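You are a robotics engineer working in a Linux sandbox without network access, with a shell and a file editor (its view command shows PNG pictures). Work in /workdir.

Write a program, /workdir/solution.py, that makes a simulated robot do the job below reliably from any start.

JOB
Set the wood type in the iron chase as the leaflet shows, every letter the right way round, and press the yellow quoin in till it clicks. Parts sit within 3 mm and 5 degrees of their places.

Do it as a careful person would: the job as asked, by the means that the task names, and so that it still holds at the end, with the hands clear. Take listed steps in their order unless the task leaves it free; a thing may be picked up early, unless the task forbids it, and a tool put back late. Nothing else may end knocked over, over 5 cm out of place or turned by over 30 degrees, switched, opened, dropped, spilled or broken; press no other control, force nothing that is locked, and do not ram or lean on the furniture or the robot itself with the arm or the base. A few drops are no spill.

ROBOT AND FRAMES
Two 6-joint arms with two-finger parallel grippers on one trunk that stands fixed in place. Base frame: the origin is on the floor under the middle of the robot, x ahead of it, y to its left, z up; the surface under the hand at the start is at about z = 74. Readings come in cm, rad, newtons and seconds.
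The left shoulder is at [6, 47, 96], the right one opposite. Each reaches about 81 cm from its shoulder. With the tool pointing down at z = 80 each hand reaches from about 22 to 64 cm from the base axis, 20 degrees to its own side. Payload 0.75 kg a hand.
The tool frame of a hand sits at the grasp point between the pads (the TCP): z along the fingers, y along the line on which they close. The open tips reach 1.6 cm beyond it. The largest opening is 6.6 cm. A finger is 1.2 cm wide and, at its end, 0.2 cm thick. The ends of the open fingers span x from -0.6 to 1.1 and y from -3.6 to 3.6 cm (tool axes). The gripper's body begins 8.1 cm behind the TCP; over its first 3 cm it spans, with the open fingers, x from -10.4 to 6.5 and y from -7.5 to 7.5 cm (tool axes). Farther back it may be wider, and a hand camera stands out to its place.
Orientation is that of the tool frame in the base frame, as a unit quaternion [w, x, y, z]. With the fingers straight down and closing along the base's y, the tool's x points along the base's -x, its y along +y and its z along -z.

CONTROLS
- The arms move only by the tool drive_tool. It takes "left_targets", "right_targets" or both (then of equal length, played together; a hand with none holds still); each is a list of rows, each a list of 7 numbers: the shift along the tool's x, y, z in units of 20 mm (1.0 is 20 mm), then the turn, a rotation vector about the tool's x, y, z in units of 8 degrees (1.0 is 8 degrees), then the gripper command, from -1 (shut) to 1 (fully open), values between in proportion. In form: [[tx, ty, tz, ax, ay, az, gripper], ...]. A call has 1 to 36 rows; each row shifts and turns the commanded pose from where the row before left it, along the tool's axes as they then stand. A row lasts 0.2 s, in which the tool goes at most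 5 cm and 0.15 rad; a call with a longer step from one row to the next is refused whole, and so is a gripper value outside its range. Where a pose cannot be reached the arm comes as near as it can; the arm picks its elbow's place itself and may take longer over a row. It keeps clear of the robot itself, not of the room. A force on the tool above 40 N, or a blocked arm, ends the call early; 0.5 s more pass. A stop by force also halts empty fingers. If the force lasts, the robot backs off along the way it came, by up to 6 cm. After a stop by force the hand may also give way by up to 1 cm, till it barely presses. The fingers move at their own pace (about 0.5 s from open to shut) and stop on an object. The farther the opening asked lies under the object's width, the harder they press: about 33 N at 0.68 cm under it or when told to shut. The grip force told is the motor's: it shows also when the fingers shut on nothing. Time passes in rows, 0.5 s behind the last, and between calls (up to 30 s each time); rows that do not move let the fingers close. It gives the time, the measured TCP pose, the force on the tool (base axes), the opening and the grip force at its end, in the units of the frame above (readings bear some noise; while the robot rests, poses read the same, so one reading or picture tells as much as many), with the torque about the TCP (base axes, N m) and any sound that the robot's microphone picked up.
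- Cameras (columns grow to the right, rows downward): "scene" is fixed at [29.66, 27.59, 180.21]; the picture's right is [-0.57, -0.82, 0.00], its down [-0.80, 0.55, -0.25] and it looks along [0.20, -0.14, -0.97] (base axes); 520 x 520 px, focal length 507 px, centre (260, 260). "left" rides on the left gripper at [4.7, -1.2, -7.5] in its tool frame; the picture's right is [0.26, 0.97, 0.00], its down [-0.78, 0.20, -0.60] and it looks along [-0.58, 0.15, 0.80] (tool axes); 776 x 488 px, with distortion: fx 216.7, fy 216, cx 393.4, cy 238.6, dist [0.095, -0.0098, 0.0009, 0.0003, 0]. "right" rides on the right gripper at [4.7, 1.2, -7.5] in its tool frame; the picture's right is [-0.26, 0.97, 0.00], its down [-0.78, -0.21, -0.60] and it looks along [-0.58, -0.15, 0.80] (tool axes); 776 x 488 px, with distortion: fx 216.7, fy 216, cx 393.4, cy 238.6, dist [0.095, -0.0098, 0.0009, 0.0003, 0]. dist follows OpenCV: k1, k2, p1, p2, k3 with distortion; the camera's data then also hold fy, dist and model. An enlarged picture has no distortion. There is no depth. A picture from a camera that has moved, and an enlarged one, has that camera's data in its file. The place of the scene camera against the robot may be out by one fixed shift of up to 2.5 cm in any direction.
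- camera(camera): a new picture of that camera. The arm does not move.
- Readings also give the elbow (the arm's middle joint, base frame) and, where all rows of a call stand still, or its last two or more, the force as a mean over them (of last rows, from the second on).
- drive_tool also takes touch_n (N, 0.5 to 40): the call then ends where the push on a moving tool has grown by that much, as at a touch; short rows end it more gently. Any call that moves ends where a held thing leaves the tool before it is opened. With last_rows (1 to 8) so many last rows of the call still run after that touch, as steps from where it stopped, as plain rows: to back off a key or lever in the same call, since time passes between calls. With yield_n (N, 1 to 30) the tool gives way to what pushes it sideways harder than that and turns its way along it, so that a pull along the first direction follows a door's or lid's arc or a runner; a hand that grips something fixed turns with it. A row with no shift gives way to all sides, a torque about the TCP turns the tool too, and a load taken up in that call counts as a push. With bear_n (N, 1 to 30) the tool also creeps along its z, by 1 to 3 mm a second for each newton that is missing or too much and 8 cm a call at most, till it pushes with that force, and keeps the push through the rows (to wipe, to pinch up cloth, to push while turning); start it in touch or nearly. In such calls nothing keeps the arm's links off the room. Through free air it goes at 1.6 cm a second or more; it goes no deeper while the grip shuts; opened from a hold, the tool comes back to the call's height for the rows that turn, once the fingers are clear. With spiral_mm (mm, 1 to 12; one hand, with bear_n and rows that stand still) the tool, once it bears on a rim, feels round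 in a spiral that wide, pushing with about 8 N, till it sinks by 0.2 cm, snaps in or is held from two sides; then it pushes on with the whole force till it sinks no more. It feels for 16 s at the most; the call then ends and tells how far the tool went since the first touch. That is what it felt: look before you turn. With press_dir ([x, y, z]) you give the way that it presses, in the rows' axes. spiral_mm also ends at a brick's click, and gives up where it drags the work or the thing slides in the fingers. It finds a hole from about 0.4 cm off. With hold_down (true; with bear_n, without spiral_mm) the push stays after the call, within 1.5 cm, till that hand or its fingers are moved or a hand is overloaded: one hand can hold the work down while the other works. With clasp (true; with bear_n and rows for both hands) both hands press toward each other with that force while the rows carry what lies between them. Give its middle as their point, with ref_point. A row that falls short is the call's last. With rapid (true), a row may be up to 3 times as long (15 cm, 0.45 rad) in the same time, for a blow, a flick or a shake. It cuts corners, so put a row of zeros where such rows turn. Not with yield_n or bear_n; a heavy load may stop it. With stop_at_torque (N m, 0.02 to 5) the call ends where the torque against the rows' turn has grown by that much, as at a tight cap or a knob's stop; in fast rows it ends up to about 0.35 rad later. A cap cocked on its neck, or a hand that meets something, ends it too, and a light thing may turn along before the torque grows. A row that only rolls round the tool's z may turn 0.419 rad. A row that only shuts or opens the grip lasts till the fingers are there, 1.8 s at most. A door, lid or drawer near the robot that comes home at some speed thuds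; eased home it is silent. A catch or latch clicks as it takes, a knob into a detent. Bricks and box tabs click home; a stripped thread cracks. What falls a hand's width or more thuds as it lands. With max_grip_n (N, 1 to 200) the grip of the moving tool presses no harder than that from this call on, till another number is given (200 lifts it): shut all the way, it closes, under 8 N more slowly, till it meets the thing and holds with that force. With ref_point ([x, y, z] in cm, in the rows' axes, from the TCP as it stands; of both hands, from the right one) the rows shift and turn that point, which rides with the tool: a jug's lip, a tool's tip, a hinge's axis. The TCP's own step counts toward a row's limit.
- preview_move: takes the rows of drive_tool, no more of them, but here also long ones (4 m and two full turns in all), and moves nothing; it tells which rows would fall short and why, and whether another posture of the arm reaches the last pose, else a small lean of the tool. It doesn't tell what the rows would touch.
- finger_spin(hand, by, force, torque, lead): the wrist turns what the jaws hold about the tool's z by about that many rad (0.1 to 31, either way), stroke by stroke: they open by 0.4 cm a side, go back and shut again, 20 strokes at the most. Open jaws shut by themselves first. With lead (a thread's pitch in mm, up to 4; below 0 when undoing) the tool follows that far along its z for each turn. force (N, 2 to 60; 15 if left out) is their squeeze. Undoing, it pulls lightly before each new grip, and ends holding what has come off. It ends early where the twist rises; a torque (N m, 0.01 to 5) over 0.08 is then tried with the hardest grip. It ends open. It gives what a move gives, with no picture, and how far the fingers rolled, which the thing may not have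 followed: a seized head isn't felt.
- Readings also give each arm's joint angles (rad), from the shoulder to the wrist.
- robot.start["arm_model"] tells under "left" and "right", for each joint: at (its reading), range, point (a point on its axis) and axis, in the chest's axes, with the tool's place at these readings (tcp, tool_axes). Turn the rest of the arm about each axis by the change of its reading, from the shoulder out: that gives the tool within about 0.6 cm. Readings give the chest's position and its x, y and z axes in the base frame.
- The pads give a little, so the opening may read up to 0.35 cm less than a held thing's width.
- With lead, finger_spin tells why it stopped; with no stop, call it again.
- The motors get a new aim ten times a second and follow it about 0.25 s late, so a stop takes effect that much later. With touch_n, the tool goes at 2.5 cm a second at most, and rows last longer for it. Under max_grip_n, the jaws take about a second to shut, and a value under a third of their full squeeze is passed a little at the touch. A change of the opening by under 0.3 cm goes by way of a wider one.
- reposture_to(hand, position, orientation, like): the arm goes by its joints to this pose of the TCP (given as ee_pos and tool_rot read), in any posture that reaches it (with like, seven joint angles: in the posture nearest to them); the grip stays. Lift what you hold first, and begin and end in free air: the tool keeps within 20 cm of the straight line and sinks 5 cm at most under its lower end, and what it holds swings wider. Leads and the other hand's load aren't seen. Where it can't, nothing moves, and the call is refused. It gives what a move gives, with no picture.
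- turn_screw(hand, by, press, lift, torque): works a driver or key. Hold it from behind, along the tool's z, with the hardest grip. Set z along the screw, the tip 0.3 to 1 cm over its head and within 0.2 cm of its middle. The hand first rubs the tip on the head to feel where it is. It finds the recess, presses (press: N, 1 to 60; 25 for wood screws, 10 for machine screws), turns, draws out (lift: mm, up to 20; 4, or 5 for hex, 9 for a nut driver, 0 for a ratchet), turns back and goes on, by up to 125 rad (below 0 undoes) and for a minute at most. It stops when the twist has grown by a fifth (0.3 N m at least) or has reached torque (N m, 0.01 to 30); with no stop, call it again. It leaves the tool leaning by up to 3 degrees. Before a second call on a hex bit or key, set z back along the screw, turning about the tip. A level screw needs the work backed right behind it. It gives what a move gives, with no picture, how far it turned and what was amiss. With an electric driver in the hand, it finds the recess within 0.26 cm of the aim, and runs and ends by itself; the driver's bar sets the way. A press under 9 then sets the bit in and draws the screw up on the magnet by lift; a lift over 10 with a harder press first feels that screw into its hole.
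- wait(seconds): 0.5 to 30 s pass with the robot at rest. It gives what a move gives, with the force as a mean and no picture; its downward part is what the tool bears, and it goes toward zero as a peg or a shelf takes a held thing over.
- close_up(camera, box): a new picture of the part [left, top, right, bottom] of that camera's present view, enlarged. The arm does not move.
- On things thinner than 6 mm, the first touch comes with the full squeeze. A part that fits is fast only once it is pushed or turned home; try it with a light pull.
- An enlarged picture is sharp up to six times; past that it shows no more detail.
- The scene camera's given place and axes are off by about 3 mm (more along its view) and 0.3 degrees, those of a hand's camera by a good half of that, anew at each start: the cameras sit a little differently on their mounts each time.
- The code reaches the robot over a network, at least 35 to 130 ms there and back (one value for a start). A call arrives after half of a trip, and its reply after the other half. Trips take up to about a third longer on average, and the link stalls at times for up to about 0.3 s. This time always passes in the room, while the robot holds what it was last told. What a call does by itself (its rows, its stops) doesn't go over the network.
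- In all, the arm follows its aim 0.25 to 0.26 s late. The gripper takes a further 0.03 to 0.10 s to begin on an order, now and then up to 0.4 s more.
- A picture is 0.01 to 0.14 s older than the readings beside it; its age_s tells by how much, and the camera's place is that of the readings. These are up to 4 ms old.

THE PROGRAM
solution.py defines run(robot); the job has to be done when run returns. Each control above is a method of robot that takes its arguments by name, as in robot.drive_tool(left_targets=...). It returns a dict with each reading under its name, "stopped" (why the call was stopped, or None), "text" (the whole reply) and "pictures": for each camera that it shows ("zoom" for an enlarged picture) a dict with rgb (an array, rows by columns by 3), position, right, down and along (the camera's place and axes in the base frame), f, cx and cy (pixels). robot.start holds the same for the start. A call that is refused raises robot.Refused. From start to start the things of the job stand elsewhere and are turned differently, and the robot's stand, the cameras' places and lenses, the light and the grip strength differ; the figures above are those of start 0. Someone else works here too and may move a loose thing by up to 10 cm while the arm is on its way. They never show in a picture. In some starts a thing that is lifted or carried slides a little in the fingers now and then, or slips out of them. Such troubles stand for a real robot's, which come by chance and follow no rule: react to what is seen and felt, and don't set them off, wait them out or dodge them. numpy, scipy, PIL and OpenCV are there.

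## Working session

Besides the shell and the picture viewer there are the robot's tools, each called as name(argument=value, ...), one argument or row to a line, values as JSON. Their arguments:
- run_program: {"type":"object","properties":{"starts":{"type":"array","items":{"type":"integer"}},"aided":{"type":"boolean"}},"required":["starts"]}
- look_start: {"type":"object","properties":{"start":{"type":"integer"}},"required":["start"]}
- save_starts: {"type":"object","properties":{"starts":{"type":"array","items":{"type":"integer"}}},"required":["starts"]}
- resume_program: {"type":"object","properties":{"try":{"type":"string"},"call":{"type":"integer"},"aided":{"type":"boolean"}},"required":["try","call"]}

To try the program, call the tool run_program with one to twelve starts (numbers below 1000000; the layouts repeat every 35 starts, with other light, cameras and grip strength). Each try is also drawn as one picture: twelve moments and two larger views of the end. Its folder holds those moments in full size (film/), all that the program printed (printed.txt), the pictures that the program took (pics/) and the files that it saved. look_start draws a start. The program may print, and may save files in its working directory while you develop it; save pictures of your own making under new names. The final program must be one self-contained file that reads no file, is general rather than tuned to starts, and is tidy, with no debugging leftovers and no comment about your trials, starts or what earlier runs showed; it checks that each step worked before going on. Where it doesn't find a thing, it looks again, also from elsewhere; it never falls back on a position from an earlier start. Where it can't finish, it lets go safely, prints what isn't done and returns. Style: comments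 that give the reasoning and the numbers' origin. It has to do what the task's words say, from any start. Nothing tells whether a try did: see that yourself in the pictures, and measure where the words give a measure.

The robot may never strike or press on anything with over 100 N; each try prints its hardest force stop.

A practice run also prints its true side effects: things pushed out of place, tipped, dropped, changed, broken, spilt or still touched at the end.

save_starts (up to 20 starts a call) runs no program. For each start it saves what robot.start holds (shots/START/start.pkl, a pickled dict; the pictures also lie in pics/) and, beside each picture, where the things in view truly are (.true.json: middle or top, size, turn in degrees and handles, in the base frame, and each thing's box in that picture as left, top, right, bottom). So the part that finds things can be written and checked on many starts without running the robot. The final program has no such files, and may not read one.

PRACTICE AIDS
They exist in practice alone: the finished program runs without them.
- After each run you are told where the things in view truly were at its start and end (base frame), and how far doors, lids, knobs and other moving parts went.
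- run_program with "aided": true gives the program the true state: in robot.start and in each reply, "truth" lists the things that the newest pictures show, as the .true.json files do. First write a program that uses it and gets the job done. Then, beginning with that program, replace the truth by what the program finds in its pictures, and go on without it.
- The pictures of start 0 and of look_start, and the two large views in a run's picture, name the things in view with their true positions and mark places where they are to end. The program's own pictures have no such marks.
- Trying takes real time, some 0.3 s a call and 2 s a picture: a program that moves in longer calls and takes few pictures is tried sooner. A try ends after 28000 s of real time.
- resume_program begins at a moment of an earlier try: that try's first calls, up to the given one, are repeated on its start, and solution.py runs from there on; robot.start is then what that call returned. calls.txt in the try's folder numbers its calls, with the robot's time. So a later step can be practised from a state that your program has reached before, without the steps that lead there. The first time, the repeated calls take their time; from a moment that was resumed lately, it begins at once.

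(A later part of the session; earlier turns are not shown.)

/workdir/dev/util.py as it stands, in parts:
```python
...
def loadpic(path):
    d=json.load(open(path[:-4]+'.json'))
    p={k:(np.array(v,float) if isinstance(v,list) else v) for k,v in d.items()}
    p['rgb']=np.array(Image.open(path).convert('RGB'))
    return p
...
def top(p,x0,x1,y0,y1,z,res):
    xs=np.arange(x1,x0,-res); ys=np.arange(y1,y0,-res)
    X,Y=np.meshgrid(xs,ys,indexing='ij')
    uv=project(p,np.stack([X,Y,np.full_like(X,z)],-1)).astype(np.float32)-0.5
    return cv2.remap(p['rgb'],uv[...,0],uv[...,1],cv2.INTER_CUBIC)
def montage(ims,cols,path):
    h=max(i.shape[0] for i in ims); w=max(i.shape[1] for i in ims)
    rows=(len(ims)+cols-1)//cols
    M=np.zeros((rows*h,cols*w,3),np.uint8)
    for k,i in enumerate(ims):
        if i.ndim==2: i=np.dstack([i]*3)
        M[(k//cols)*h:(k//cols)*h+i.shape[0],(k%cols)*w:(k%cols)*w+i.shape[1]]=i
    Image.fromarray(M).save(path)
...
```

run_program(
  starts=[0,4,5,15,20,24,26,29],
)

```text
start 0: the program crashed; ended at 105 s after 102 calls; force stops 0; side effects: none; picture: runs/008_start0/film.png
truly, at the start (base frame, cm): letter m block middle [51.3, -5.3, 76.1], turned -65.0 degrees; letter e block middle [69.0, -11.8, 75.2], turned 88.0 degrees; letter r block middle [61.6, 27.0, 76.1], turned -8.0 degrees; letter r block middle [41.3, -14.6, 76.1], turned 131.0 degrees; letter y block middle [66.3, 43.0, 75.2], turned 89.0 degrees; spacing strip middle [48.4, 39.1, 75.5], turned 160.0 degrees; star ornament middle [48.1, -15.0, 76.1], turned -151.0 degrees; letter a block middle [47.6, -28.7, 75.2], turned 155.0 degrees; letter n block middle [66.7, -17.0, 75.6], turned 71.0 degrees; letter d block middle [41.6,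 48.3, 75.2], turned 156.0 degrees; star ornament middle [66.7, 19.6, 75.2], turned 88.0 degrees; spacing strip middle [36.5, -11.0, 75.5], turned -90.0 degrees; letter b block middle [41.6, -5.4, 76.1], turned 49.0 degrees; letter r block middle [55.7, -30.8, 75.2], turned 57.0 degrees; letter i block middle [37.7, 30.0, 76.1], turned -169.0 degrees; letter g block middle [32.6, 49.9, 75.2], turned 139.0 degrees
truly, at the end (base frame, cm): letter m block middle [51.3, -5.3, 76.1], turned -65.0 degrees; letter e block middle [69.0, -11.8, 75.2], turned 88.0 degrees; letter r block middle [61.6, 27.0, 76.1], turned -8.0 degrees; letter r block middle [41.3, -14.6, 76.1], turned 131.0 degrees; letter y block middle [66.3, 43.0, 75.2], turned 89.0 degrees; spacing strip middle [48.4, 39.1, 75.5], turned 160.0 degrees; star ornament middle [48.1, -15.0, 76.1], turned -151.0 degrees; letter a block middle [47.6, -28.7, 75.2], turned 155.0 degrees; letter n block middle [66.7, -17.0, 75.6], turned 71.0 degrees; letter d block middle [41.6, 48.3, 75.2], turned 156.0 degrees; star ornament middle [66.7, 19.6, 75.2], turned 88.0 degrees; spacing strip middle [36.5, -11.0, 75.5], turned -90.0 degrees; letter b block middle [41.6, -5.4, 76.1], turned 49.0 degrees; letter r block middle [55.7, -30.8, 75.2], turned 57.0 degrees; letter i block middle [37.7, 30.0, 76.1], turned -169.0 degrees; letter g block middle [32.6, 49.9, 75.2], turned 139.0 degrees
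Traceback (most recent call last):
  File "solution.py", line 3, in run
    def run(robot): collect.run(robot)
                    ~~~~~~~~~~~^^^^^^^
  File "/workdir/dev/collect.py", line 59, in run
    calib(robot,L,mat,log,1); calib(robot,R,mat,log,2)
                              ~~~~~^^^^^^^^^^^^^^^^^^^
  File "/workdir/dev/collect.py", line 50, in calib
    A.play([A.fk(q+a*b) for a in (0,0,1.5,1.5,-1.2,-1.2,1,1,-.8,-.8,.6,.6,-.4,-.4,0,0)]); shot('dither%d'%sg)
    ~~~~~~^^^^^^^^^^^^^^^^^^^^^^^^^^^^^^^^^^^^^^^^^^^^^^^^^^^^^^^^^^^^^^^^^^^^^^^^^^^^^^
  File "/workdir/dev/lib.py", line 44, in play
    r=s.robot.drive_tool(**{s.name+'_targets':s.rows(part,s.grip)},**kw)
Refused: row 5 steps farther than a row can; nothing moved

start 4: the program crashed; ended at 51 s after 56 calls; force stops 0; side effects: none; picture: runs/008_start4/film.png
truly, at the start (base frame, cm): letter m block middle [57.3, -9.6, 76.1], turned 153.0 degrees; letter e block middle [44.4, 19.3, 76.1], turned 44.0 degrees; letter r block middle [46.1, 33.4, 76.1], turned -37.0 degrees; letter r block middle [63.0, 3.5, 75.2], turned 162.0 degrees; letter y block middle [63.1, 20.8, 75.2], turned 84.0 degrees; spacing strip middle [57.8, 36.8, 75.5], turned -168.0 degrees; star ornament middle [53.2, -27.3, 75.9], turned 152.0 degrees; letter a block middle [63.0, -19.5, 75.2], turned -96.0 degrees; letter n block middle [36.6, -7.6, 76.1], turned -77.0 degrees; letter d block middle [56.8, 18.4, 76.1], turned -87.0 degrees; star ornament middle [29.6, 31.2, 76.1], turned 4.0 degrees; spacing strip middle [34.4, -33.0, 74.6], turned -157.0 degrees; letter b block middle [35.6, 22.4, 76.1], turned 43.0 degrees; letter r block middle [31.8, -16.9, 76.1], turned -30.0 degrees; letter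 i block middle [61.6, 25.4, 74.8], turned -140.0 degrees; letter g block middle [29.8, 22.6, 76.1], turned -90.0 degrees
truly, at the end (base frame, cm): letter m block middle [57.3, -9.6, 76.1], turned 153.0 degrees; letter e block middle [44.4, 19.3, 76.1], turned 44.0 degrees; letter r block middle [46.1, 33.4, 76.1], turned -37.0 degrees; letter r block middle [63.0, 3.5, 75.2], turned 162.0 degrees; letter y block middle [63.1, 20.8, 75.2], turned 84.0 degrees; spacing strip middle [57.8, 36.8, 75.5], turned -168.0 degrees; star ornament middle [53.2, -27.3, 75.9], turned 152.0 degrees; letter a block middle [63.0, -19.5, 75.2], turned -96.0 degrees; letter n block middle [36.6, -7.6, 76.1], turned -77.0 degrees; letter d block middle [56.8, 18.4, 76.1], turned -87.0 degrees; star ornament middle [29.6, 31.2, 76.1], turned 4.0 degrees; spacing strip middle [34.4, -33.0, 74.6], turned -157.0 degrees; letter b block middle [35.6, 22.4, 76.1], turned 43.0 degrees; letter r block middle [31.8, -16.9, 76.1], turned -30.0 degrees; letter i block middle [61.6, 25.4, 74.8], turned -140.0 degrees; letter g block middle [29.8, 22.6, 76.1], turned -90.0 degrees
Traceback (most recent call last):
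  File "solution.py", line 3, in run
    def run(robot): collect.run(robot)
                    ~~~~~~~~~~~^^^^^^^
  File "/workdir/dev/collect.py", line 59, in run
    calib(robot,L,mat,log,1); calib(robot,R,mat,log,2)
    ~~~~~^^^^^^^^^^^^^^^^^^^
  File "/workdir/dev/collect.py", line 50, in calib
    A.play([A.fk(q+a*b) for a in (0,0,1.5,1.5,-1.2,-1.2,1,1,-.8,-.8,.6,.6,-.4,-.4,0,0)]); shot('dither%d'%sg)
    ~~~~~~^^^^^^^^^^^^^^^^^^^^^^^^^^^^^^^^^^^^^^^^^^^^^^^^^^^^^^^^^^^^^^^^^^^^^^^^^^^^^^
  File "/workdir/dev/lib.py", line 44, in play
    r=s.robot.drive_tool(**{s.name+'_targets':s.rows(part,s.grip)},**kw)
Refused: row 5 steps farther than a row can; nothing moved

start 5: the program ran to its end; ended at 186 s after 158 calls; force stops 0; side effects: none; picture: runs/008_start5/film.png
truly, at the start (base frame, cm): letter m block middle [35.9, -13.1, 76.1], turned 115.0 degrees; letter e block middle [62.2, -22.4, 75.2], turned -43.0 degrees; letter r block middle [55.0, 45.1, 76.1], turned -61.0 degrees; letter r block middle [46.5, -21.8, 75.2], turned 46.0 degrees; letter y block middle [63.3, 14.1, 75.2], turned 79.0 degrees; spacing strip middle [37.6, 55.4, 74.6], turned -26.0 degrees; star ornament middle [36.8, -0.4, 76.1], turned -138.0 degrees; letter a block middle [52.7, -14.2, 76.1], turned 101.0 degrees; letter n block middle [60.9, -4.8, 75.7], turned -172.0 degrees; letter d block middle [45.9, 34.7, 76.1], turned -43.0 degrees; star ornament middle [36.7, 29.3, 76.1], turned 178.0 degrees; spacing strip middle [44.5, -5.8, 75.5], turned 75.0 degrees; letter b block middle [31.3, 42.3, 76.1], turned 161.0 degrees; letter r block middle [58.1, -13.1, 76.1], turned -107.0 degrees; letter i block middle [53.6, 32.2, 76.1], turned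 -7.0 degrees; letter g block middle [40.3, 45.7, 76.1], turned -94.0 degrees
truly, at the end (base frame, cm): letter m block middle [35.9, -13.1, 76.1], turned 115.0 degrees; letter e block middle [62.2, -22.4, 75.2], turned -43.0 degrees; letter r block middle [55.0, 45.1, 76.1], turned -61.0 degrees; letter r block middle [46.5, -21.8, 75.2], turned 46.0 degrees; letter y block middle [63.3, 14.1, 75.2], turned 79.0 degrees; spacing strip middle [37.6, 55.4, 74.6], turned -26.0 degrees; star ornament middle [36.8, -0.4, 76.1], turned -138.0 degrees; letter a block middle [52.7, -14.2, 76.1], turned 101.0 degrees; letter n block middle [60.9, -4.8, 75.7], turned -172.0 degrees; letter d block middle [45.9, 34.7, 76.1], turned -43.0 degrees; star ornament middle [36.7, 29.3, 76.1], turned 178.0 degrees; spacing strip middle [44.5, -5.8, 75.5], turned 75.0 degrees; letter b block middle [31.3, 42.3, 76.1], turned 161.0 degrees; letter r block middle [58.1, -13.1, 76.1], turned -107.0 degrees; letter i block middle [53.6, 32.2, 76.1], turned -7.0 degrees; letter g block middle [40.3, 45.7, 76.1], turned -94.0 degrees

start 15: the program ran to its end; ended at 167 s after 156 calls; force stops 0; side effects: none; picture: runs/008_start15/film.png
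truly, at the start (base frame, cm): letter m block middle [54.3, -24.7, 76.1], turned -108.0 degrees; letter e block middle [44.1, -23.6, 76.1], turned 67.0 degrees; letter r block middle [61.4, 19.5, 75.6], turned -84.0 degrees; letter r block middle [40.4, -11.9, 76.1], turned 56.0 degrees; letter y block middle [61.2, 9.9, 75.7], turned 137.0 degrees; spacing strip middle [31.5, 27.0, 75.5], turned -90.0 degrees; star ornament middle [58.4, -13.6, 76.1], turned -102.0 degrees; letter a block middle [61.3, -20.8, 75.6], turned 163.0 degrees; letter n block middle [46.5, -28.7, 75.2], turned -78.0 degrees; letter d block middle [36.7, 28.4, 76.1], turned 94.0 degrees; star ornament middle [52.3, 19.6, 76.1], turned 138.0 degrees; spacing strip middle [34.4, -30.0, 75.2], turned -130.0 degrees; letter b block middle [54.9, 26.0, 76.1], turned 88.0 degrees; letter r block middle [62.3, -4.0, 75.2], turned 0.0 degrees; letter i block middle [53.3, 33.9, 76.1], turned -180.0 degrees; letter g block middle [32.2, 39.5, 75.6], turned 39.0 degrees
truly, at the end (base frame, cm): letter m block middle [54.3, -24.7, 76.1], turned -108.0 degrees; letter e block middle [44.1, -23.6, 76.1], turned 67.0 degrees; letter r block middle [61.4, 19.5, 75.6], turned -84.0 degrees; letter r block middle [40.4, -11.9, 76.1], turned 56.0 degrees; letter y block middle [61.2, 9.9, 75.7], turned 137.0 degrees; spacing strip middle [31.5, 27.0, 75.5], turned -90.0 degrees; star ornament middle [58.4, -13.6, 76.1], turned -102.0 degrees; letter a block middle [61.3, -20.8, 75.6], turned 163.0 degrees; letter n block middle [46.5, -28.7, 75.2], turned -78.0 degrees; letter d block middle [36.7, 28.4, 76.1], turned 94.0 degrees; star ornament middle [52.3, 19.6, 76.1], turned 138.0 degrees;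 spacing strip middle [34.4, -30.0, 75.2], turned -130.0 degrees; letter b block middle [54.9, 26.0, 76.1], turned 88.0 degrees; letter r block middle [62.3, -4.0, 75.2], turned 0.0 degrees; letter i block middle [53.3, 33.9, 76.1], turned -180.0 degrees; letter g block middle [32.2, 39.5, 75.6], turned 39.0 degrees

start 20: the program crashed; ended at 131 s after 128 calls; force stops 0; side effects: none; picture: runs/008_start20/film.png
truly, at the start (base frame, cm): letter m block middle [51.4, -14.5, 76.1], turned -6.0 degrees; letter e block middle [38.1, -17.3, 76.1], turned 25.0 degrees; letter r block middle [44.6, 28.9, 76.1], turned -69.0 degrees; letter r block middle [45.6, -26.0, 76.1], turned -130.0 degrees; letter y block middle [58.5, -6.8, 75.2], turned 2.0 degrees; spacing strip middle [26.5, 22.0, 75.5], turned -90.0 degrees; star ornament middle [50.6, -33.4, 75.6], turned 167.0 degrees; letter a block middle [35.0, -40.6, 75.2], turned -39.0 degrees; letter n block middle [45.0, -39.4, 75.2], turned 33.0 degrees; letter d block middle [54.2, 18.6, 76.1], turned 153.0 degrees; star ornament middle [42.1, 22.1, 76.1], turned 145.0 degrees; spacing strip middle [26.5, -21.0, 75.5], turned -90.0 degrees; letter b block middle [54.0, 25.8, 76.1], turned 93.0 degrees; letter r block middle [52.3, -26.3, 76.1], turned -40.0 degrees; letter i block middle [56.5, 9.1, 74.8], turned -16.0 degrees; letter g block middle [38.8, 33.5, 75.8], turned 156.0 degrees
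truly, at the end (base frame, cm): letter m block middle [51.4, -14.5, 76.1], turned -6.0 degrees; letter e block middle [38.1, -17.3, 76.1], turned 25.0 degrees; letter r block middle [44.6, 28.9, 76.1], turned -69.0 degrees; letter r block middle [45.6, -26.0, 76.1], turned -130.0 degrees; letter y block middle [58.5, -6.8, 75.2], turned 2.0 degrees; spacing strip middle [26.5, 22.0, 75.5], turned -90.0 degrees; star ornament middle [50.6, -33.4, 75.6], turned 167.0 degrees; letter a block middle [35.0, -40.6, 75.2], turned -39.0 degrees; letter n block middle [45.0, -39.4, 75.2], turned 33.0 degrees; letter d block middle [54.2, 18.6, 76.1], turned 153.0 degrees; star ornament middle [42.1, 22.1, 76.1], turned 145.0 degrees; spacing strip middle [26.5, -21.0, 75.5], turned -90.0 degrees; letter b block middle [54.0, 25.8, 76.1], turned 93.0 degrees; letter r block middle [52.3, -26.3, 76.1], turned -40.0 degrees; letter i block middle [56.5, 9.1, 74.8], turned -16.0 degrees; letter g block middle [38.8, 33.5, 75.8], turned 156.0 degrees
Traceback (most recent call last):
  File "solution.py", line 3, in run
    def run(robot): collect.run(robot)
                    ~~~~~~~~~~~^^^^^^^
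  File "/workdir/dev/collect.py", line 59, in run
    calib(robot,L,mat,log,1); calib(robot,R,mat,log,2)
                              ~~~~~^^^^^^^^^^^^^^^^^^^
  File "/workdir/dev/collect.py", line 50, in calib
    A.play([A.fk(q+a*b) for a in (0,0,1.5,1.5,-1.2,-1.2,1,1,-.8,-.8,.6,.6,-.4,-.4,0,0)]); shot('dither%d'%sg)
    ~~~~~~^^^^^^^^^^^^^^^^^^^^^^^^^^^^^^^^^^^^^^^^^^^^^^^^^^^^^^^^^^^^^^^^^^^^^^^^^^^^^^
  File "/workdir/dev/lib.py", line 44, in play
    r=s.robot.drive_tool(**{s.name+'_targets':s.rows(part,s.grip)},**kw)
Refused: row 5 steps farther than a row can; nothing moved

start 24: the program ran to its end; ended at 178 s after 155 calls; force stops 0; side effects: none; picture: runs/008_start24/film.png
truly, at the start (base frame, cm): letter m block middle [43.8, -34.4, 75.2], turned 14.0 degrees; letter e block middle [60.6, -21.3, 75.7], turned 90.0 degrees; letter r block middle [44.1, 25.8, 76.1], turned 94.0 degrees; letter r block middle [38.6, -12.7, 76.1], turned -5.0 degrees; letter y block middle [56.2, -13.1, 76.1], turned -19.0 degrees; spacing strip middle [35.6, 0.7, 75.5], turned 84.0 degrees; star ornament middle [68.0, -17.6, 75.2], turned -12.0 degrees; letter a block middle [45.8, -17.1, 76.1], turned -31.0 degrees; letter n block middle [54.8, -27.7, 75.7], turned -69.0 degrees; letter d block middle [63.6, 19.2, 75.2], turned 179.0 degrees; star ornament middle [64.8, 10.3, 75.2], turned 151.0 degrees; spacing strip middle [31.5, -16.0, 75.5], turned -90.0 degrees; letter b block middle [31.8, 12.5, 76.1], turned 17.0 degrees; letter r block middle [46.6, -24.2, 76.1], turned 138.0 degrees; letter i block middle [58.6, -8.1, 76.1], turned -82.0 degrees; letter g block middle [59.0, 32.5, 76.1], turned -3.0 degrees
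truly, at the end (base frame, cm): letter m block middle [43.8, -34.4, 75.2], turned 14.0 degrees; letter e block middle [60.6, -21.3, 75.7], turned 90.0 degrees; letter r block middle [44.1, 25.8, 76.1], turned 94.0 degrees; letter r block middle [38.6, -12.7, 76.1], turned -5.0 degrees; letter y block middle [56.2, -13.1, 76.1], turned -19.0 degrees; spacing strip middle [35.6, 0.7, 75.5], turned 84.0 degrees; star ornament middle [68.0, -17.6, 75.2], turned -12.0 degrees; letter a block middle [45.8, -17.1, 76.1], turned -31.0 degrees; letter n block middle [54.8, -27.7, 75.7], turned -69.0 degrees; letter d block middle [63.6, 19.2, 75.2], turned 179.0 degrees; star ornament middle [64.8, 10.3, 75.2], turned 151.0 degrees; spacing strip middle [31.5, -16.0, 75.5], turned -90.0 degrees; letter b block middle [31.8, 12.5, 76.1], turned 17.0 degrees; letter r block middle [46.6, -24.2, 76.1], turned 138.0 degrees; letter i block middle [58.6, -8.1, 76.1], turned -82.0 degrees; letter g block middle [59.0, 32.5, 76.1], turned -3.0 degrees

start 26: the program crashed; ended at 151 s after 132 calls; force stops 0; side effects: none; picture: runs/008_start26/film.png
truly, at the start (base frame, cm): letter m block middle [48.4, -29.5, 76.1], turned -103.0 degrees; letter e block middle [40.0, -37.1, 75.2], turned -53.0 degrees; letter r block middle [55.9, 4.5, 75.6], turned 6.0 degrees; letter r block middle [34.9, -13.9, 76.1], turned -109.0 degrees; letter y block middle [45.8, 21.7, 76.1], turned 133.0 degrees; spacing strip middle [26.5, 22.0, 75.5], turned -90.0 degrees; star ornament middle [39.6, -29.1, 76.1], turned 88.0 degrees; letter a block middle [46.4, -39.7, 75.2], turned 112.0 degrees; letter n block middle [39.7, -23.7, 76.1], turned -59.0 degrees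; letter d block middle [52.9, 32.3, 76.1], turned 94.0 degrees; star ornament middle [58.6, 16.1, 75.2], turned -111.0 degrees; spacing strip middle [26.5, -21.0, 75.5], turned -90.0 degrees; letter b block middle [47.2, 29.3, 76.1], turned -64.0 degrees; letter r block middle [55.6, -27.5, 75.7], turned -92.0 degrees; letter i block middle [52.4, 38.8, 75.2], turned 74.0 degrees; letter g block middle [31.1, 37.5, 75.2], turned -115.0 degrees
truly, at the end (base frame, cm): letter m block middle [48.4, -29.5, 76.1], turned -103.0 degrees; letter e block middle [40.0, -37.1, 75.2], turned -53.0 degrees; letter r block middle [55.9, 4.5, 75.6], turned 6.0 degrees; letter r block middle [34.9, -13.9, 76.1], turned -109.0 degrees; letter y block middle [45.8, 21.7, 76.1], turned 133.0 degrees; spacing strip middle [26.5, 22.0, 75.5], turned -90.0 degrees; star ornament middle [39.6, -29.1, 76.1], turned 88.0 degrees; letter a block middle [46.4, -39.7, 75.2], turned 112.0 degrees; letter n block middle [39.7, -23.7, 76.1], turned -59.0 degrees; letter d block middle [52.9, 32.3, 76.1], turned 94.0 degrees; star ornament middle [58.6, 16.1, 75.2], turned -111.0 degrees; spacing strip middle [26.5, -21.0, 75.5], turned -90.0 degrees; letter b block middle [47.2, 29.3, 76.1], turned -64.0 degrees; letter r block middle [55.6, -27.5, 75.7], turned -92.0 degrees; letter i block middle [52.4, 38.8, 75.2], turned 74.0 degrees; letter g block middle [31.1, 37.5, 75.2], turned -115.0 degrees
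Traceback (most recent call last):
  File "solution.py", line 3, in run
    def run(robot): collect.run(robot)
                    ~~~~~~~~~~~^^^^^^^
  File "/workdir/dev/collect.py", line 59, in run
    calib(robot,L,mat,log,1); calib(robot,R,mat,log,2)
                              ~~~~~^^^^^^^^^^^^^^^^^^^
  File "/workdir/dev/collect.py", line 50, in calib
    A.play([A.fk(q+a*b) for a in (0,0,1.5,1.5,-1.2,-1.2,1,1,-.8,-.8,.6,.6,-.4,-.4,0,0)]); shot('dither%d'%sg)
    ~~~~~~^^^^^^^^^^^^^^^^^^^^^^^^^^^^^^^^^^^^^^^^^^^^^^^^^^^^^^^^^^^^^^^^^^^^^^^^^^^^^^
  File "/workdir/dev/lib.py", line 44, in play
    r=s.robot.drive_tool(**{s.name+'_targets':s.rows(part,s.grip)},**kw)
Refused: row 5 steps farther than a row can; nothing moved

start 29: the program ran to its end; ended at 171 s after 156 calls; force stops 0; side effects: none; picture: runs/008_start29/film.png
truly, at the start (base frame, cm): letter m block middle [57.9, -31.2, 75.2], turned 144.0 degrees; letter e block middle [51.6, -39.2, 76.1], turned -50.0 degrees; letter r block middle [58.2, -9.7, 75.2], turned 134.0 degrees; letter r block middle [55.5, -23.8, 75.8], turned 155.0 degrees; letter y block middle [34.2, 17.0, 76.1], turned -161.0 degrees; spacing strip middle [28.7, 14.8, 75.5], turned 87.0 degrees; star ornament middle [35.1, -25.4, 76.1], turned -154.0 degrees; letter a block middle [48.9, -45.8, 75.2], turned -167.0 degrees; letter n block middle [47.9, -33.9, 76.1], turned -86.0 degrees; letter d block middle [53.6, 8.8, 76.1], turned 163.0 degrees; star ornament middle [40.9, 5.5, 76.1], turned -15.0 degrees; spacing strip middle [28.8, -29.0, 75.5], turned -85.0 degrees; letter b block middle [47.6, 5.7, 76.1], turned -88.0 degrees; letter r block middle [41.1, -46.1, 75.2], turned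 -84.0 degrees; letter i block middle [40.3, 21.1, 76.1], turned 177.0 degrees; letter g block middle [49.2, 30.9, 75.2], turned 76.0 degrees
truly, at the end (base frame, cm): letter m block middle [57.9, -31.2, 75.2], turned 144.0 degrees; letter e block middle [51.6, -39.2, 76.1], turned -50.0 degrees; letter r block middle [58.2, -9.7, 75.2], turned 134.0 degrees; letter r block middle [55.5, -23.8, 75.8], turned 155.0 degrees; letter y block middle [34.2, 17.0, 76.1], turned -161.0 degrees; spacing strip middle [28.7, 14.8, 75.5], turned 87.0 degrees; star ornament middle [35.1, -25.4, 76.1], turned -154.0 degrees; letter a block middle [48.9, -45.8, 75.2], turned -167.0 degrees; letter n block middle [47.9, -33.9, 76.1], turned -86.0 degrees; letter d block middle [53.6, 8.8, 76.1], turned 163.0 degrees; star ornament middle [40.9, 5.5, 76.1], turned -15.0 degrees; spacing strip middle [28.8, -29.0, 75.5], turned -85.0 degrees; letter b block middle [47.6, 5.7, 76.1], turned -88.0 degrees; letter r block middle [41.1, -46.1, 75.2], turned -84.0 degrees; letter i block middle [40.3, 21.1, 76.1], turned 177.0 degrees; letter g block middle [49.2, 30.9, 75.2], turned 76.0 degrees
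```

```bash
cd /workdir; for d in runs/008*; do echo $d $(ls $d/pics/*.png | wc -l); done; df -h /workdir | tail -1
```

```text
runs/008_start0 37
runs/008_start15 51
runs/008_start20 43
runs/008_start24 50
runs/008_start26 45
runs/008_start29 51
runs/008_start4 24
runs/008_start5 53
/dev/vda        252G  1.7G   80G   3% /
```

```bash
cd /workdir; cat > dev/a4.py <<'EOF'
import sys; sys.path.insert(0,'dev')
from util import *
ims=[]
for s,ks in ((4,(1,2)),(5,(1,)),(26,(1,)),(29,(2,)),(20,(0,))):
    f=[x for x in sorted(glob.glob(f'runs/008_start{s}/pics/*zoom.png')) if json.load(open(x[:-4]+'.json'))['position'][2]>140]
    print(s,len(f))
    for k in ks: ims.append(loadpic(f[k])['rgb'])
montage(ims,3,'pics/a.png')
EOF
python3 dev/a4.py
```

```text
4 8
5 11
26 10
29 9
20 8
```

View /workdir/pics/a.png

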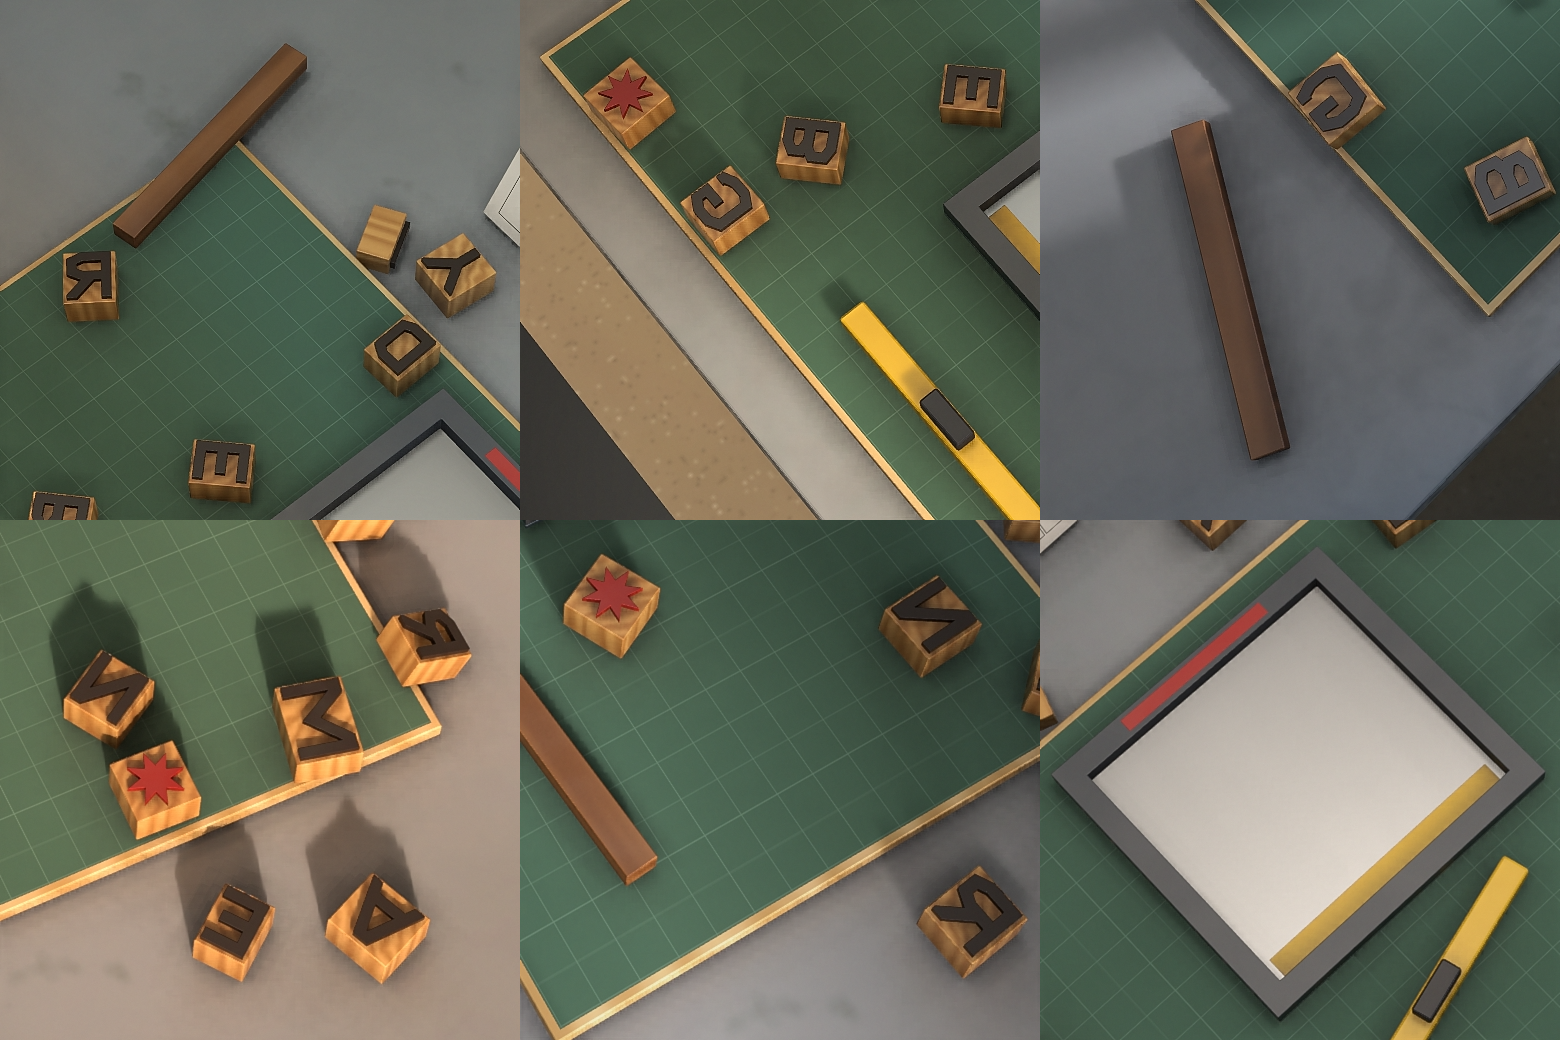

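```bash
cd /workdir; cat > dev/vis.py <<'EOF'
import numpy as np, cv2
from scipy.spatial.transform import Rotation
EX,EY,EZ=np.eye(3)
def rot(v): return cv2.Rodrigues(np.asarray(v,float))[0]
def rotvec(R): return Rotation.from_matrix(R).as_rotvec()
def unit(v): return v/np.linalg.norm(v,axis=-1,keepdims=True)
def pose(R=np.eye(3),p=(0,0,0)):
    T=np.eye(4); T[:3,:3]=R; T[:3,3]=p; return T
def inv(T): return pose(T[:3,:3].T,-T[:3,:3].T@T[:3,3])
def apply(T,P): return np.asarray(P,float)@T[:3,:3].T+T[:3,3]
def moved(T,d): return pose(rot(d[3:])@T[:3,:3],T[:3,3]+d[:3])
def offset(T,T0): return np.r_[T[:3,3]-T0[:3,3],rotvec(T[:3,:3]@T0[:3,:3].T)]

UNKNOWN,TABLE,GREEN,RIM,IRON,IRON_SIDE,BED,RED,YELLOW,WOOD,INK,BROWN,KNOB,HAND=range(14)
PALETTE=np.array([[100,100,100],[115,115,115],[62,95,72],[195,155,105],[88,88,90],[35,35,36],[165,165,165],[165,60,60],[210,170,65],[175,125,72],[66,62,60],[125,84,60],[62,62,62],[30,30,30]],np.float32)
def chroma(rgb):
    L=np.log(np.asarray(rgb,np.float32)+10)
    return np.stack([L[...,0]-L[...,1],L[...,1]-L[...,2],0.2*L[...,1]],-1)
HUE=chroma(PALETTE)
def rect(x0,x1,y0,y1): return [(x0,y0),(x1,y0),(x1,y1),(x0,y1)]
class Shape:
    def __init__(s,spacing=0.2):
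        s.faces=[]; s.spacing=spacing; s.rim=[]
    def face(s,loops,colour):
        loops=[np.array(l,float) for l in loops]; v=loops[0]
        n=unit(np.cross(v,np.roll(v,-1,0)).sum(0))
        for l in loops:
            for a,b in zip(l,np.roll(l,-1,0)):
                k=max(1,int(round(np.linalg.norm(b-a)/s.spacing)))
                P=a+np.outer((np.arange(k)+.5)/k,b-a)
                s.rim.append(np.c_[P,np.tile(unit(b-a),(k,1)),np.full(k,len(s.faces))])
        s.faces.append((loops,n,colour))
    def flat(s,loops,z,colour): s.face([[(x,y,z) for x,y in l] for l in loops],colour)
    def prism(s,loops,z0,z1,colour,side=None,base=False):
        s.flat(loops,z1,colour)
        if base: s.flat([l[::-1] for l in loops],z0,colour)
        for l in loops:
            for (x,y),(u,v) in zip(l,l[1:]+l[:1]):
                s.face([[(x,y,z0),(u,v,z0),(u,v,z1),(x,y,z1)]],colour if side is None else side)
    def done(s):
        s.rim=np.vstack(s.rim); s.normals=np.array([f[1] for f in s.faces]); s.anchors=np.array([f[0][0][0] for f in s.faces])
        s.colours=np.array([f[2] for f in s.faces]); V=np.vstack([l for f in s.faces for l in f[0]])
        s.lo,s.hi=V.min(0),V.max(0); s.corners=np.array([[x,y,z] for x in (s.lo[0],s.hi[0]) for y in (s.lo[1],s.hi[1]) for z in (s.lo[2],s.hi[2])])
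        return s
class Body:
    def __init__(s,shape,T): s.shape=shape; s.T=T
class View:
    def __init__(s,pic):
        s.rgb=pic['rgb'].astype(np.float32); s.h,s.w=s.rgb.shape[:2]
        s.f=pic['f']; s.c=np.array([pic['cx'],pic['cy']])-0.5
        U,_,V=np.linalg.svd(np.stack([pic['right'],pic['down'],pic['along']],1))
        s.T=pose(U@V,pic['position'])
        s.hue=chroma(cv2.GaussianBlur(s.rgb,(0,0),0.7))
    def pixels(s,P):
        Q=apply(inv(s.T),P)
        return s.f*Q[...,:2]/np.maximum(Q[...,2:],1e-3)+s.c
def clip(V,planes):
    for n in planes:
        d=V@n
        if (d>=0).all(): continue
        out=[]
        for i in range(len(V)):
            if (d[i-1]>=0)!=(d[i]>=0): out.append(V[i-1]+(V[i]-V[i-1])*d[i-1]/(d[i-1]-d[i]))
            if d[i]>=0: out.append(V[i])
        V=np.array(out).reshape(-1,3)
    return V
class Render:
    def __init__(s,view,bodies):
        w,h,f,c=view.w,view.h,view.f,view.c
        s.face=np.zeros((h,w),np.int32); s.near=np.zeros((h,w),np.float32)
        s.first=[]; colours=[[UNKNOWN]]; owner=[[-1]]; count=1
        planes=np.array([[f,0,c[0]+2],[-f,0,w+2-c[0]],[0,f,c[1]+2],[0,-f,h+2-c[1]]])
        xs=((np.arange(w)-c[0])/f).astype(np.float32); ys=((np.arange(h)-c[1])/f).astype(np.float32)
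        for k,b in enumerate(bodies):
            sh=b.shape; T=inv(view.T)@b.T; s.first.append(count); colours.append(sh.colours); owner.append(np.full(len(sh.colours),k)); count+=len(sh.faces)
            side=apply(T,sh.corners)@planes.T
            if (side<0).all(0).any(): continue
            N=sh.normals@T[:3,:3].T; D=(N*apply(T,sh.anchors)).sum(1)
            for i in np.nonzero(D<-1e-6)[0]:
                loops=[apply(T,l) for l in sh.faces[i][0]]
                if (side<0).any(): loops=[l for l in (clip(l,planes) for l in loops) if len(l)>2]
                if not loops: continue
                loops=[f*l[:,:2]/np.maximum(l[:,2:],1e-6)+c for l in loops]
                lo=np.maximum(np.floor(loops[0].min(0)),0).astype(int); hi=np.minimum(np.ceil(loops[0].max(0))+1,[w,h]).astype(int)
                if (hi<=lo).any(): continue
                m=np.zeros((hi[1]-lo[1],hi[0]-lo[0]),np.uint8)
                cv2.fillPoly(m,[np.round((l-lo)*16).astype(np.int32) for l in loops],1,shift=4)
                n=(N[i]/D[i]).astype(np.float32); win=np.s_[lo[1]:hi[1],lo[0]:hi[0]]
                z=n[0]*xs[lo[0]:hi[0]]+(n[1]*ys[lo[1]:hi[1],None]+n[2])
                m=(m>0)&(z>s.near[win])
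                s.near[win][m]=z[m]; s.face[win][m]=s.first[k]+i
        s.colours=np.concatenate(colours); s.owner=np.concatenate(owner)
    def at(s,uv):
        h,w=s.face.shape; return np.clip(np.round(uv[:,1]).astype(int),0,h-1),np.clip(np.round(uv[:,0]).astype(int),0,w-1)
def sample(img,uv):
    return cv2.remap(img,uv[...,0].astype(np.float32),uv[...,1].astype(np.float32),cv2.INTER_LINEAR,borderMode=cv2.BORDER_REPLICATE)
def profiles(img,uv,n,offs):
    t=np.c_[-n[:,1],n[:,0]]
    return sum(sample(img,(uv+a*t)[:,None]+offs[None,:,None]*n[:,None]) for a in (-1.2,0,1.2))/3
def peak(score,k):
    i=np.arange(len(k)); k=np.clip(k,1,score.shape[1]-2); a,b,c=score[i,k-1],score[i,k],score[i,k+1]
    return k+np.clip(0.5*(a-c)/np.minimum(a-2*b+c,-1e-6),-1,1)
def directions(view,T,P,D):
    Q=apply(inv(view.T)@T,P); ok=Q[:,2]>1
    uv=view.pixels(apply(T,P)); t=view.pixels(apply(T,P+0.01*D))-uv
    t/=np.maximum(np.linalg.norm(t,axis=1,keepdims=True),1e-9)
    ok&=(uv>3).all(1)&(uv<[view.w-4,view.h-4]).all(1)
    return uv,np.c_[-t[:,1],t[:,0]],Q[:,2],ok
def find_edges(view,ren,k,body,reach):
    """Outline points of a body that should show, with where the picture has them."""
    sh=body.shape; P,D,F=sh.rim[:,:3],sh.rim[:,3:6],sh.rim[:,6].astype(int)
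    uv,n,z,ok=directions(view,body.T,P,D)
    eye=apply(inv(body.T),view.T[:3,3])
    ok&=((eye-P)*sh.normals[F]).sum(1)>0
    idx=np.nonzero(ok)[0]; P,F,uv,n,z=P[ok],F[ok],uv[ok],n[ok],z[ok]
    inn,out=ren.at(uv-1.6*n),ren.at(uv+1.6*n)
    ci,co=sh.colours[F],ren.colours[ren.face[out]]
    slack=0.05+5*z/view.f
    ok=(ren.owner[ren.face[inn]]==k)&(ren.colours[ren.face[inn]]==ci)&(1/np.maximum(ren.near[inn],1e-6)>z-slack)
    ok&=(ren.owner[ren.face[out]]==k)|(1/np.maximum(ren.near[out],1e-6)>z-0.3*slack)
    d=HUE[co]-HUE[ci]; size=np.linalg.norm(d,axis=1)
    ok&=(size>0.12)&(co!=HAND)&(co!=UNKNOWN)
    if not ok.any(): return None
    idx,P,uv,n,d,size=idx[ok],P[ok],uv[ok],n[ok],d[ok],size[ok]
    offs=np.arange(-reach-3,reach+4.); hue=profiles(view.hue,uv,n,offs); offs=offs[2:-2]
    step=np.einsum('nkc,nc->nk',hue[:,4:]-hue[:,:-4],d/size[:,None]**2)
    best=np.argmax(np.minimum(step,0.5+0.3*step)*(1-0.5*(offs/(reach+1))**2),1); strength=step[np.arange(len(best)),best]
    at=np.interp(peak(step,best),np.arange(len(offs)),offs)
    fine=np.arange(-3,3.1,0.5); rgb=profiles(view.rgb,uv+at[:,None]*n,n,fine)
    g=np.linalg.norm(rgb[:,3:]-rgb[:,:-3],axis=2); at=at+(peak(g,np.argmax(g*np.hanning(14)[2:-2],1))-4.5)*0.5
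    good=(strength>0.15)&(np.abs(offs[best])<=reach)
    return dict(idx=idx,P=P,n=n,uv=uv+at[:,None]*n,good=good,at=at)
def find_lines(view,ren,body,reach):
    L=body.shape.lines; uv,n,z,ok=directions(view,body.T,L[:,:3],L[:,3:])
    ok&=z<view.f/8
    for a in (-reach-3,0,reach+3): ok&=ren.colours[ren.face[ren.at(uv+a*n)]]==GREEN
    if not ok.any(): return None
    P,uv,n=L[ok,:3],uv[ok],n[ok]
    offs=np.arange(-reach-3,reach+4.); v=profiles(view.hue[...,2]*5,uv,n,offs); offs=offs[2:-2]
    ridge=v[:,2:-2]-0.5*(v[:,4:]+v[:,:-4])-0.3*np.abs(v[:,4:]-v[:,:-4]); best=np.argmax(ridge,1)
    at=np.interp(peak(ridge,best),np.arange(len(offs)),offs)
    good=(ridge[np.arange(len(best)),best]>0.02)&(np.abs(offs[best])<=reach)
    return dict(idx=np.nonzero(ok)[0],P=P,n=n,uv=uv+at[:,None]*n,good=good,at=at)
def misfit(view,T,m):
    """Residuals in pixels, and their change with the body's pose (shift, turn about its origin)."""
    W=apply(T,m['P']); Q=apply(inv(view.T),W); xy=Q[:,:2]/Q[:,2:]
    r=((view.f*xy+view.c-m['uv'])*m['n']).sum(1)
    g=(view.f/Q[:,2:]*np.c_[m['n'],-(m['n']*xy).sum(1)])@view.T[:3,:3].T
    return r,np.c_[g,np.cross(W-T[:3,3],g)],-np.c_[g,np.cross(W-view.T[:3,3],g)]
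EOF
cat > dev/m1.py <<'EOF'
import sys; sys.path.insert(0,'/workdir/dev')
from util import *; from vis import *
np.set_printoptions(precision=3,suppress=True,linewidth=200)
P0=dict(ix=7.8,iy=8.4,ox=9.2,oy=9.8,H=1.1,bed=0.1,r0=8.1,r1=8.9,ry=5.05,y0=-7.5,y1=-6.35,yy=7.9,bx0=-20.8,bx1=11.2,by=32,byc=0,gx0=-20.4,gx1=10.8,gy=31.6,th=0.9,gz=0.0,lx=-0.3,ly=0.0,lsx=2.0,lsy=2.0)
def static(p,ref=None):
    s=Shape(0.4); g=lambda k:p[k]
    s.flat([rect(-60,60,-80,80)],-g('th'),TABLE)
    s.prism([rect(g('bx0'),g('bx1'),g('byc')-g('by'),g('byc')+g('by'))],-g('th'),-0.02+g('gz'),RIM)
    s.flat([rect(g('gx0'),g('gx1'),g('byc')-g('gy'),g('byc')+g('gy'))],0,GREEN)
    s.prism([rect(-g('ox'),g('ox'),-g('oy'),g('oy')),rect(-g('ix'),g('ix'),-g('iy'),g('iy'))[::-1]],0,g('H'),IRON,IRON_SIDE)
    s.flat([rect(-g('ix'),g('ix'),-g('iy'),g('iy'))],g('bed'),BED)
    s.flat([rect(g('r0'),g('r1'),-g('ry'),g('ry'))],g('H')+0.01,RED)
    s.flat([rect(g('y0'),g('y1'),-g('yy'),g('yy'))],g('bed')+0.01,YELLOW)
    L=[(g('lx')+i*g('lsx'),g('ly')+(j+.5)*g('lsy'),0,0,1,0) for i in range(-10,6) for j in range(-15,15)]
    L+=[(g('lx')+(i+.5)*g('lsx'),g('ly')+j*g('lsy'),0,1,0,0) for i in range(-10,5) for j in range(-15,16)]
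    s.lines=np.array(L,float)
    return s.done()
def scene_views(d):
    return [View(loadpic(x)) for x in sorted(glob.glob(d+'/pics/*zoom.png')) if json.load(open(x[:-4]+'.json'))['position'][2]>140]
def overlay(v,bodies,ms=()):
    ren=Render(v,bodies); im=v.rgb.astype(np.uint8).copy()
    c=ren.colours[ren.face]; e=(c!=np.roll(c,1,0))|(c!=np.roll(c,1,1))
    im[e]=(im[e]*0.4+np.array([0,150,150])).astype(np.uint8)
    for m in ms:
        if m is None: continue
        for (u,w),g in zip(m['uv'],m['good']): im[int(np.clip(round(w),0,v.h-1)),int(np.clip(round(u),0,v.w-1))]=(255,255,0) if g else (255,0,0)
    return im
def chase_guess(v):
    im=top(dict(position=v.T[:3,3],right=v.T[:3,0],down=v.T[:3,1],along=v.T[:3,2],f=v.f,cx=v.c[0]+.5,cy=v.c[1]+.5,rgb=v.rgb),30,70,-25,30,76,0.1)
    h=chroma(im); m=((h[...,0]>0.5)&(h[...,1]<0.25)).astype(np.uint8)
    n,lab,st,c=cv2.connectedComponentsWithStats(m); k=1+np.argmax(st[1:,2])
    return np.array([70-c[k,1]*.1-8.5,30-c[k,0]*.1,74.9])
if __name__=='__main__':
    out=[]
    for s in (0,26):
        vs=scene_views(f'runs/008_start{s}'); b=Body(static(P0),pose(p=chase_guess(vs[0]))); print(b.T[:3,3])
        out+=[overlay(v,[b],[find_lines(v,Render(v,[b]),b,4)]) for v in vs[:3]]
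    montage(out,3,'pics/a.png')
EOF
python3 dev/m1.py
```

```text
[52.65   9.106 74.9  ]
[42.8    2.244 74.9  ]/workdir/dev/vis.py:17: RuntimeWarning: invalid value encountered in log
  L=np.log(np.asarray(rgb,np.float32)+10)
```

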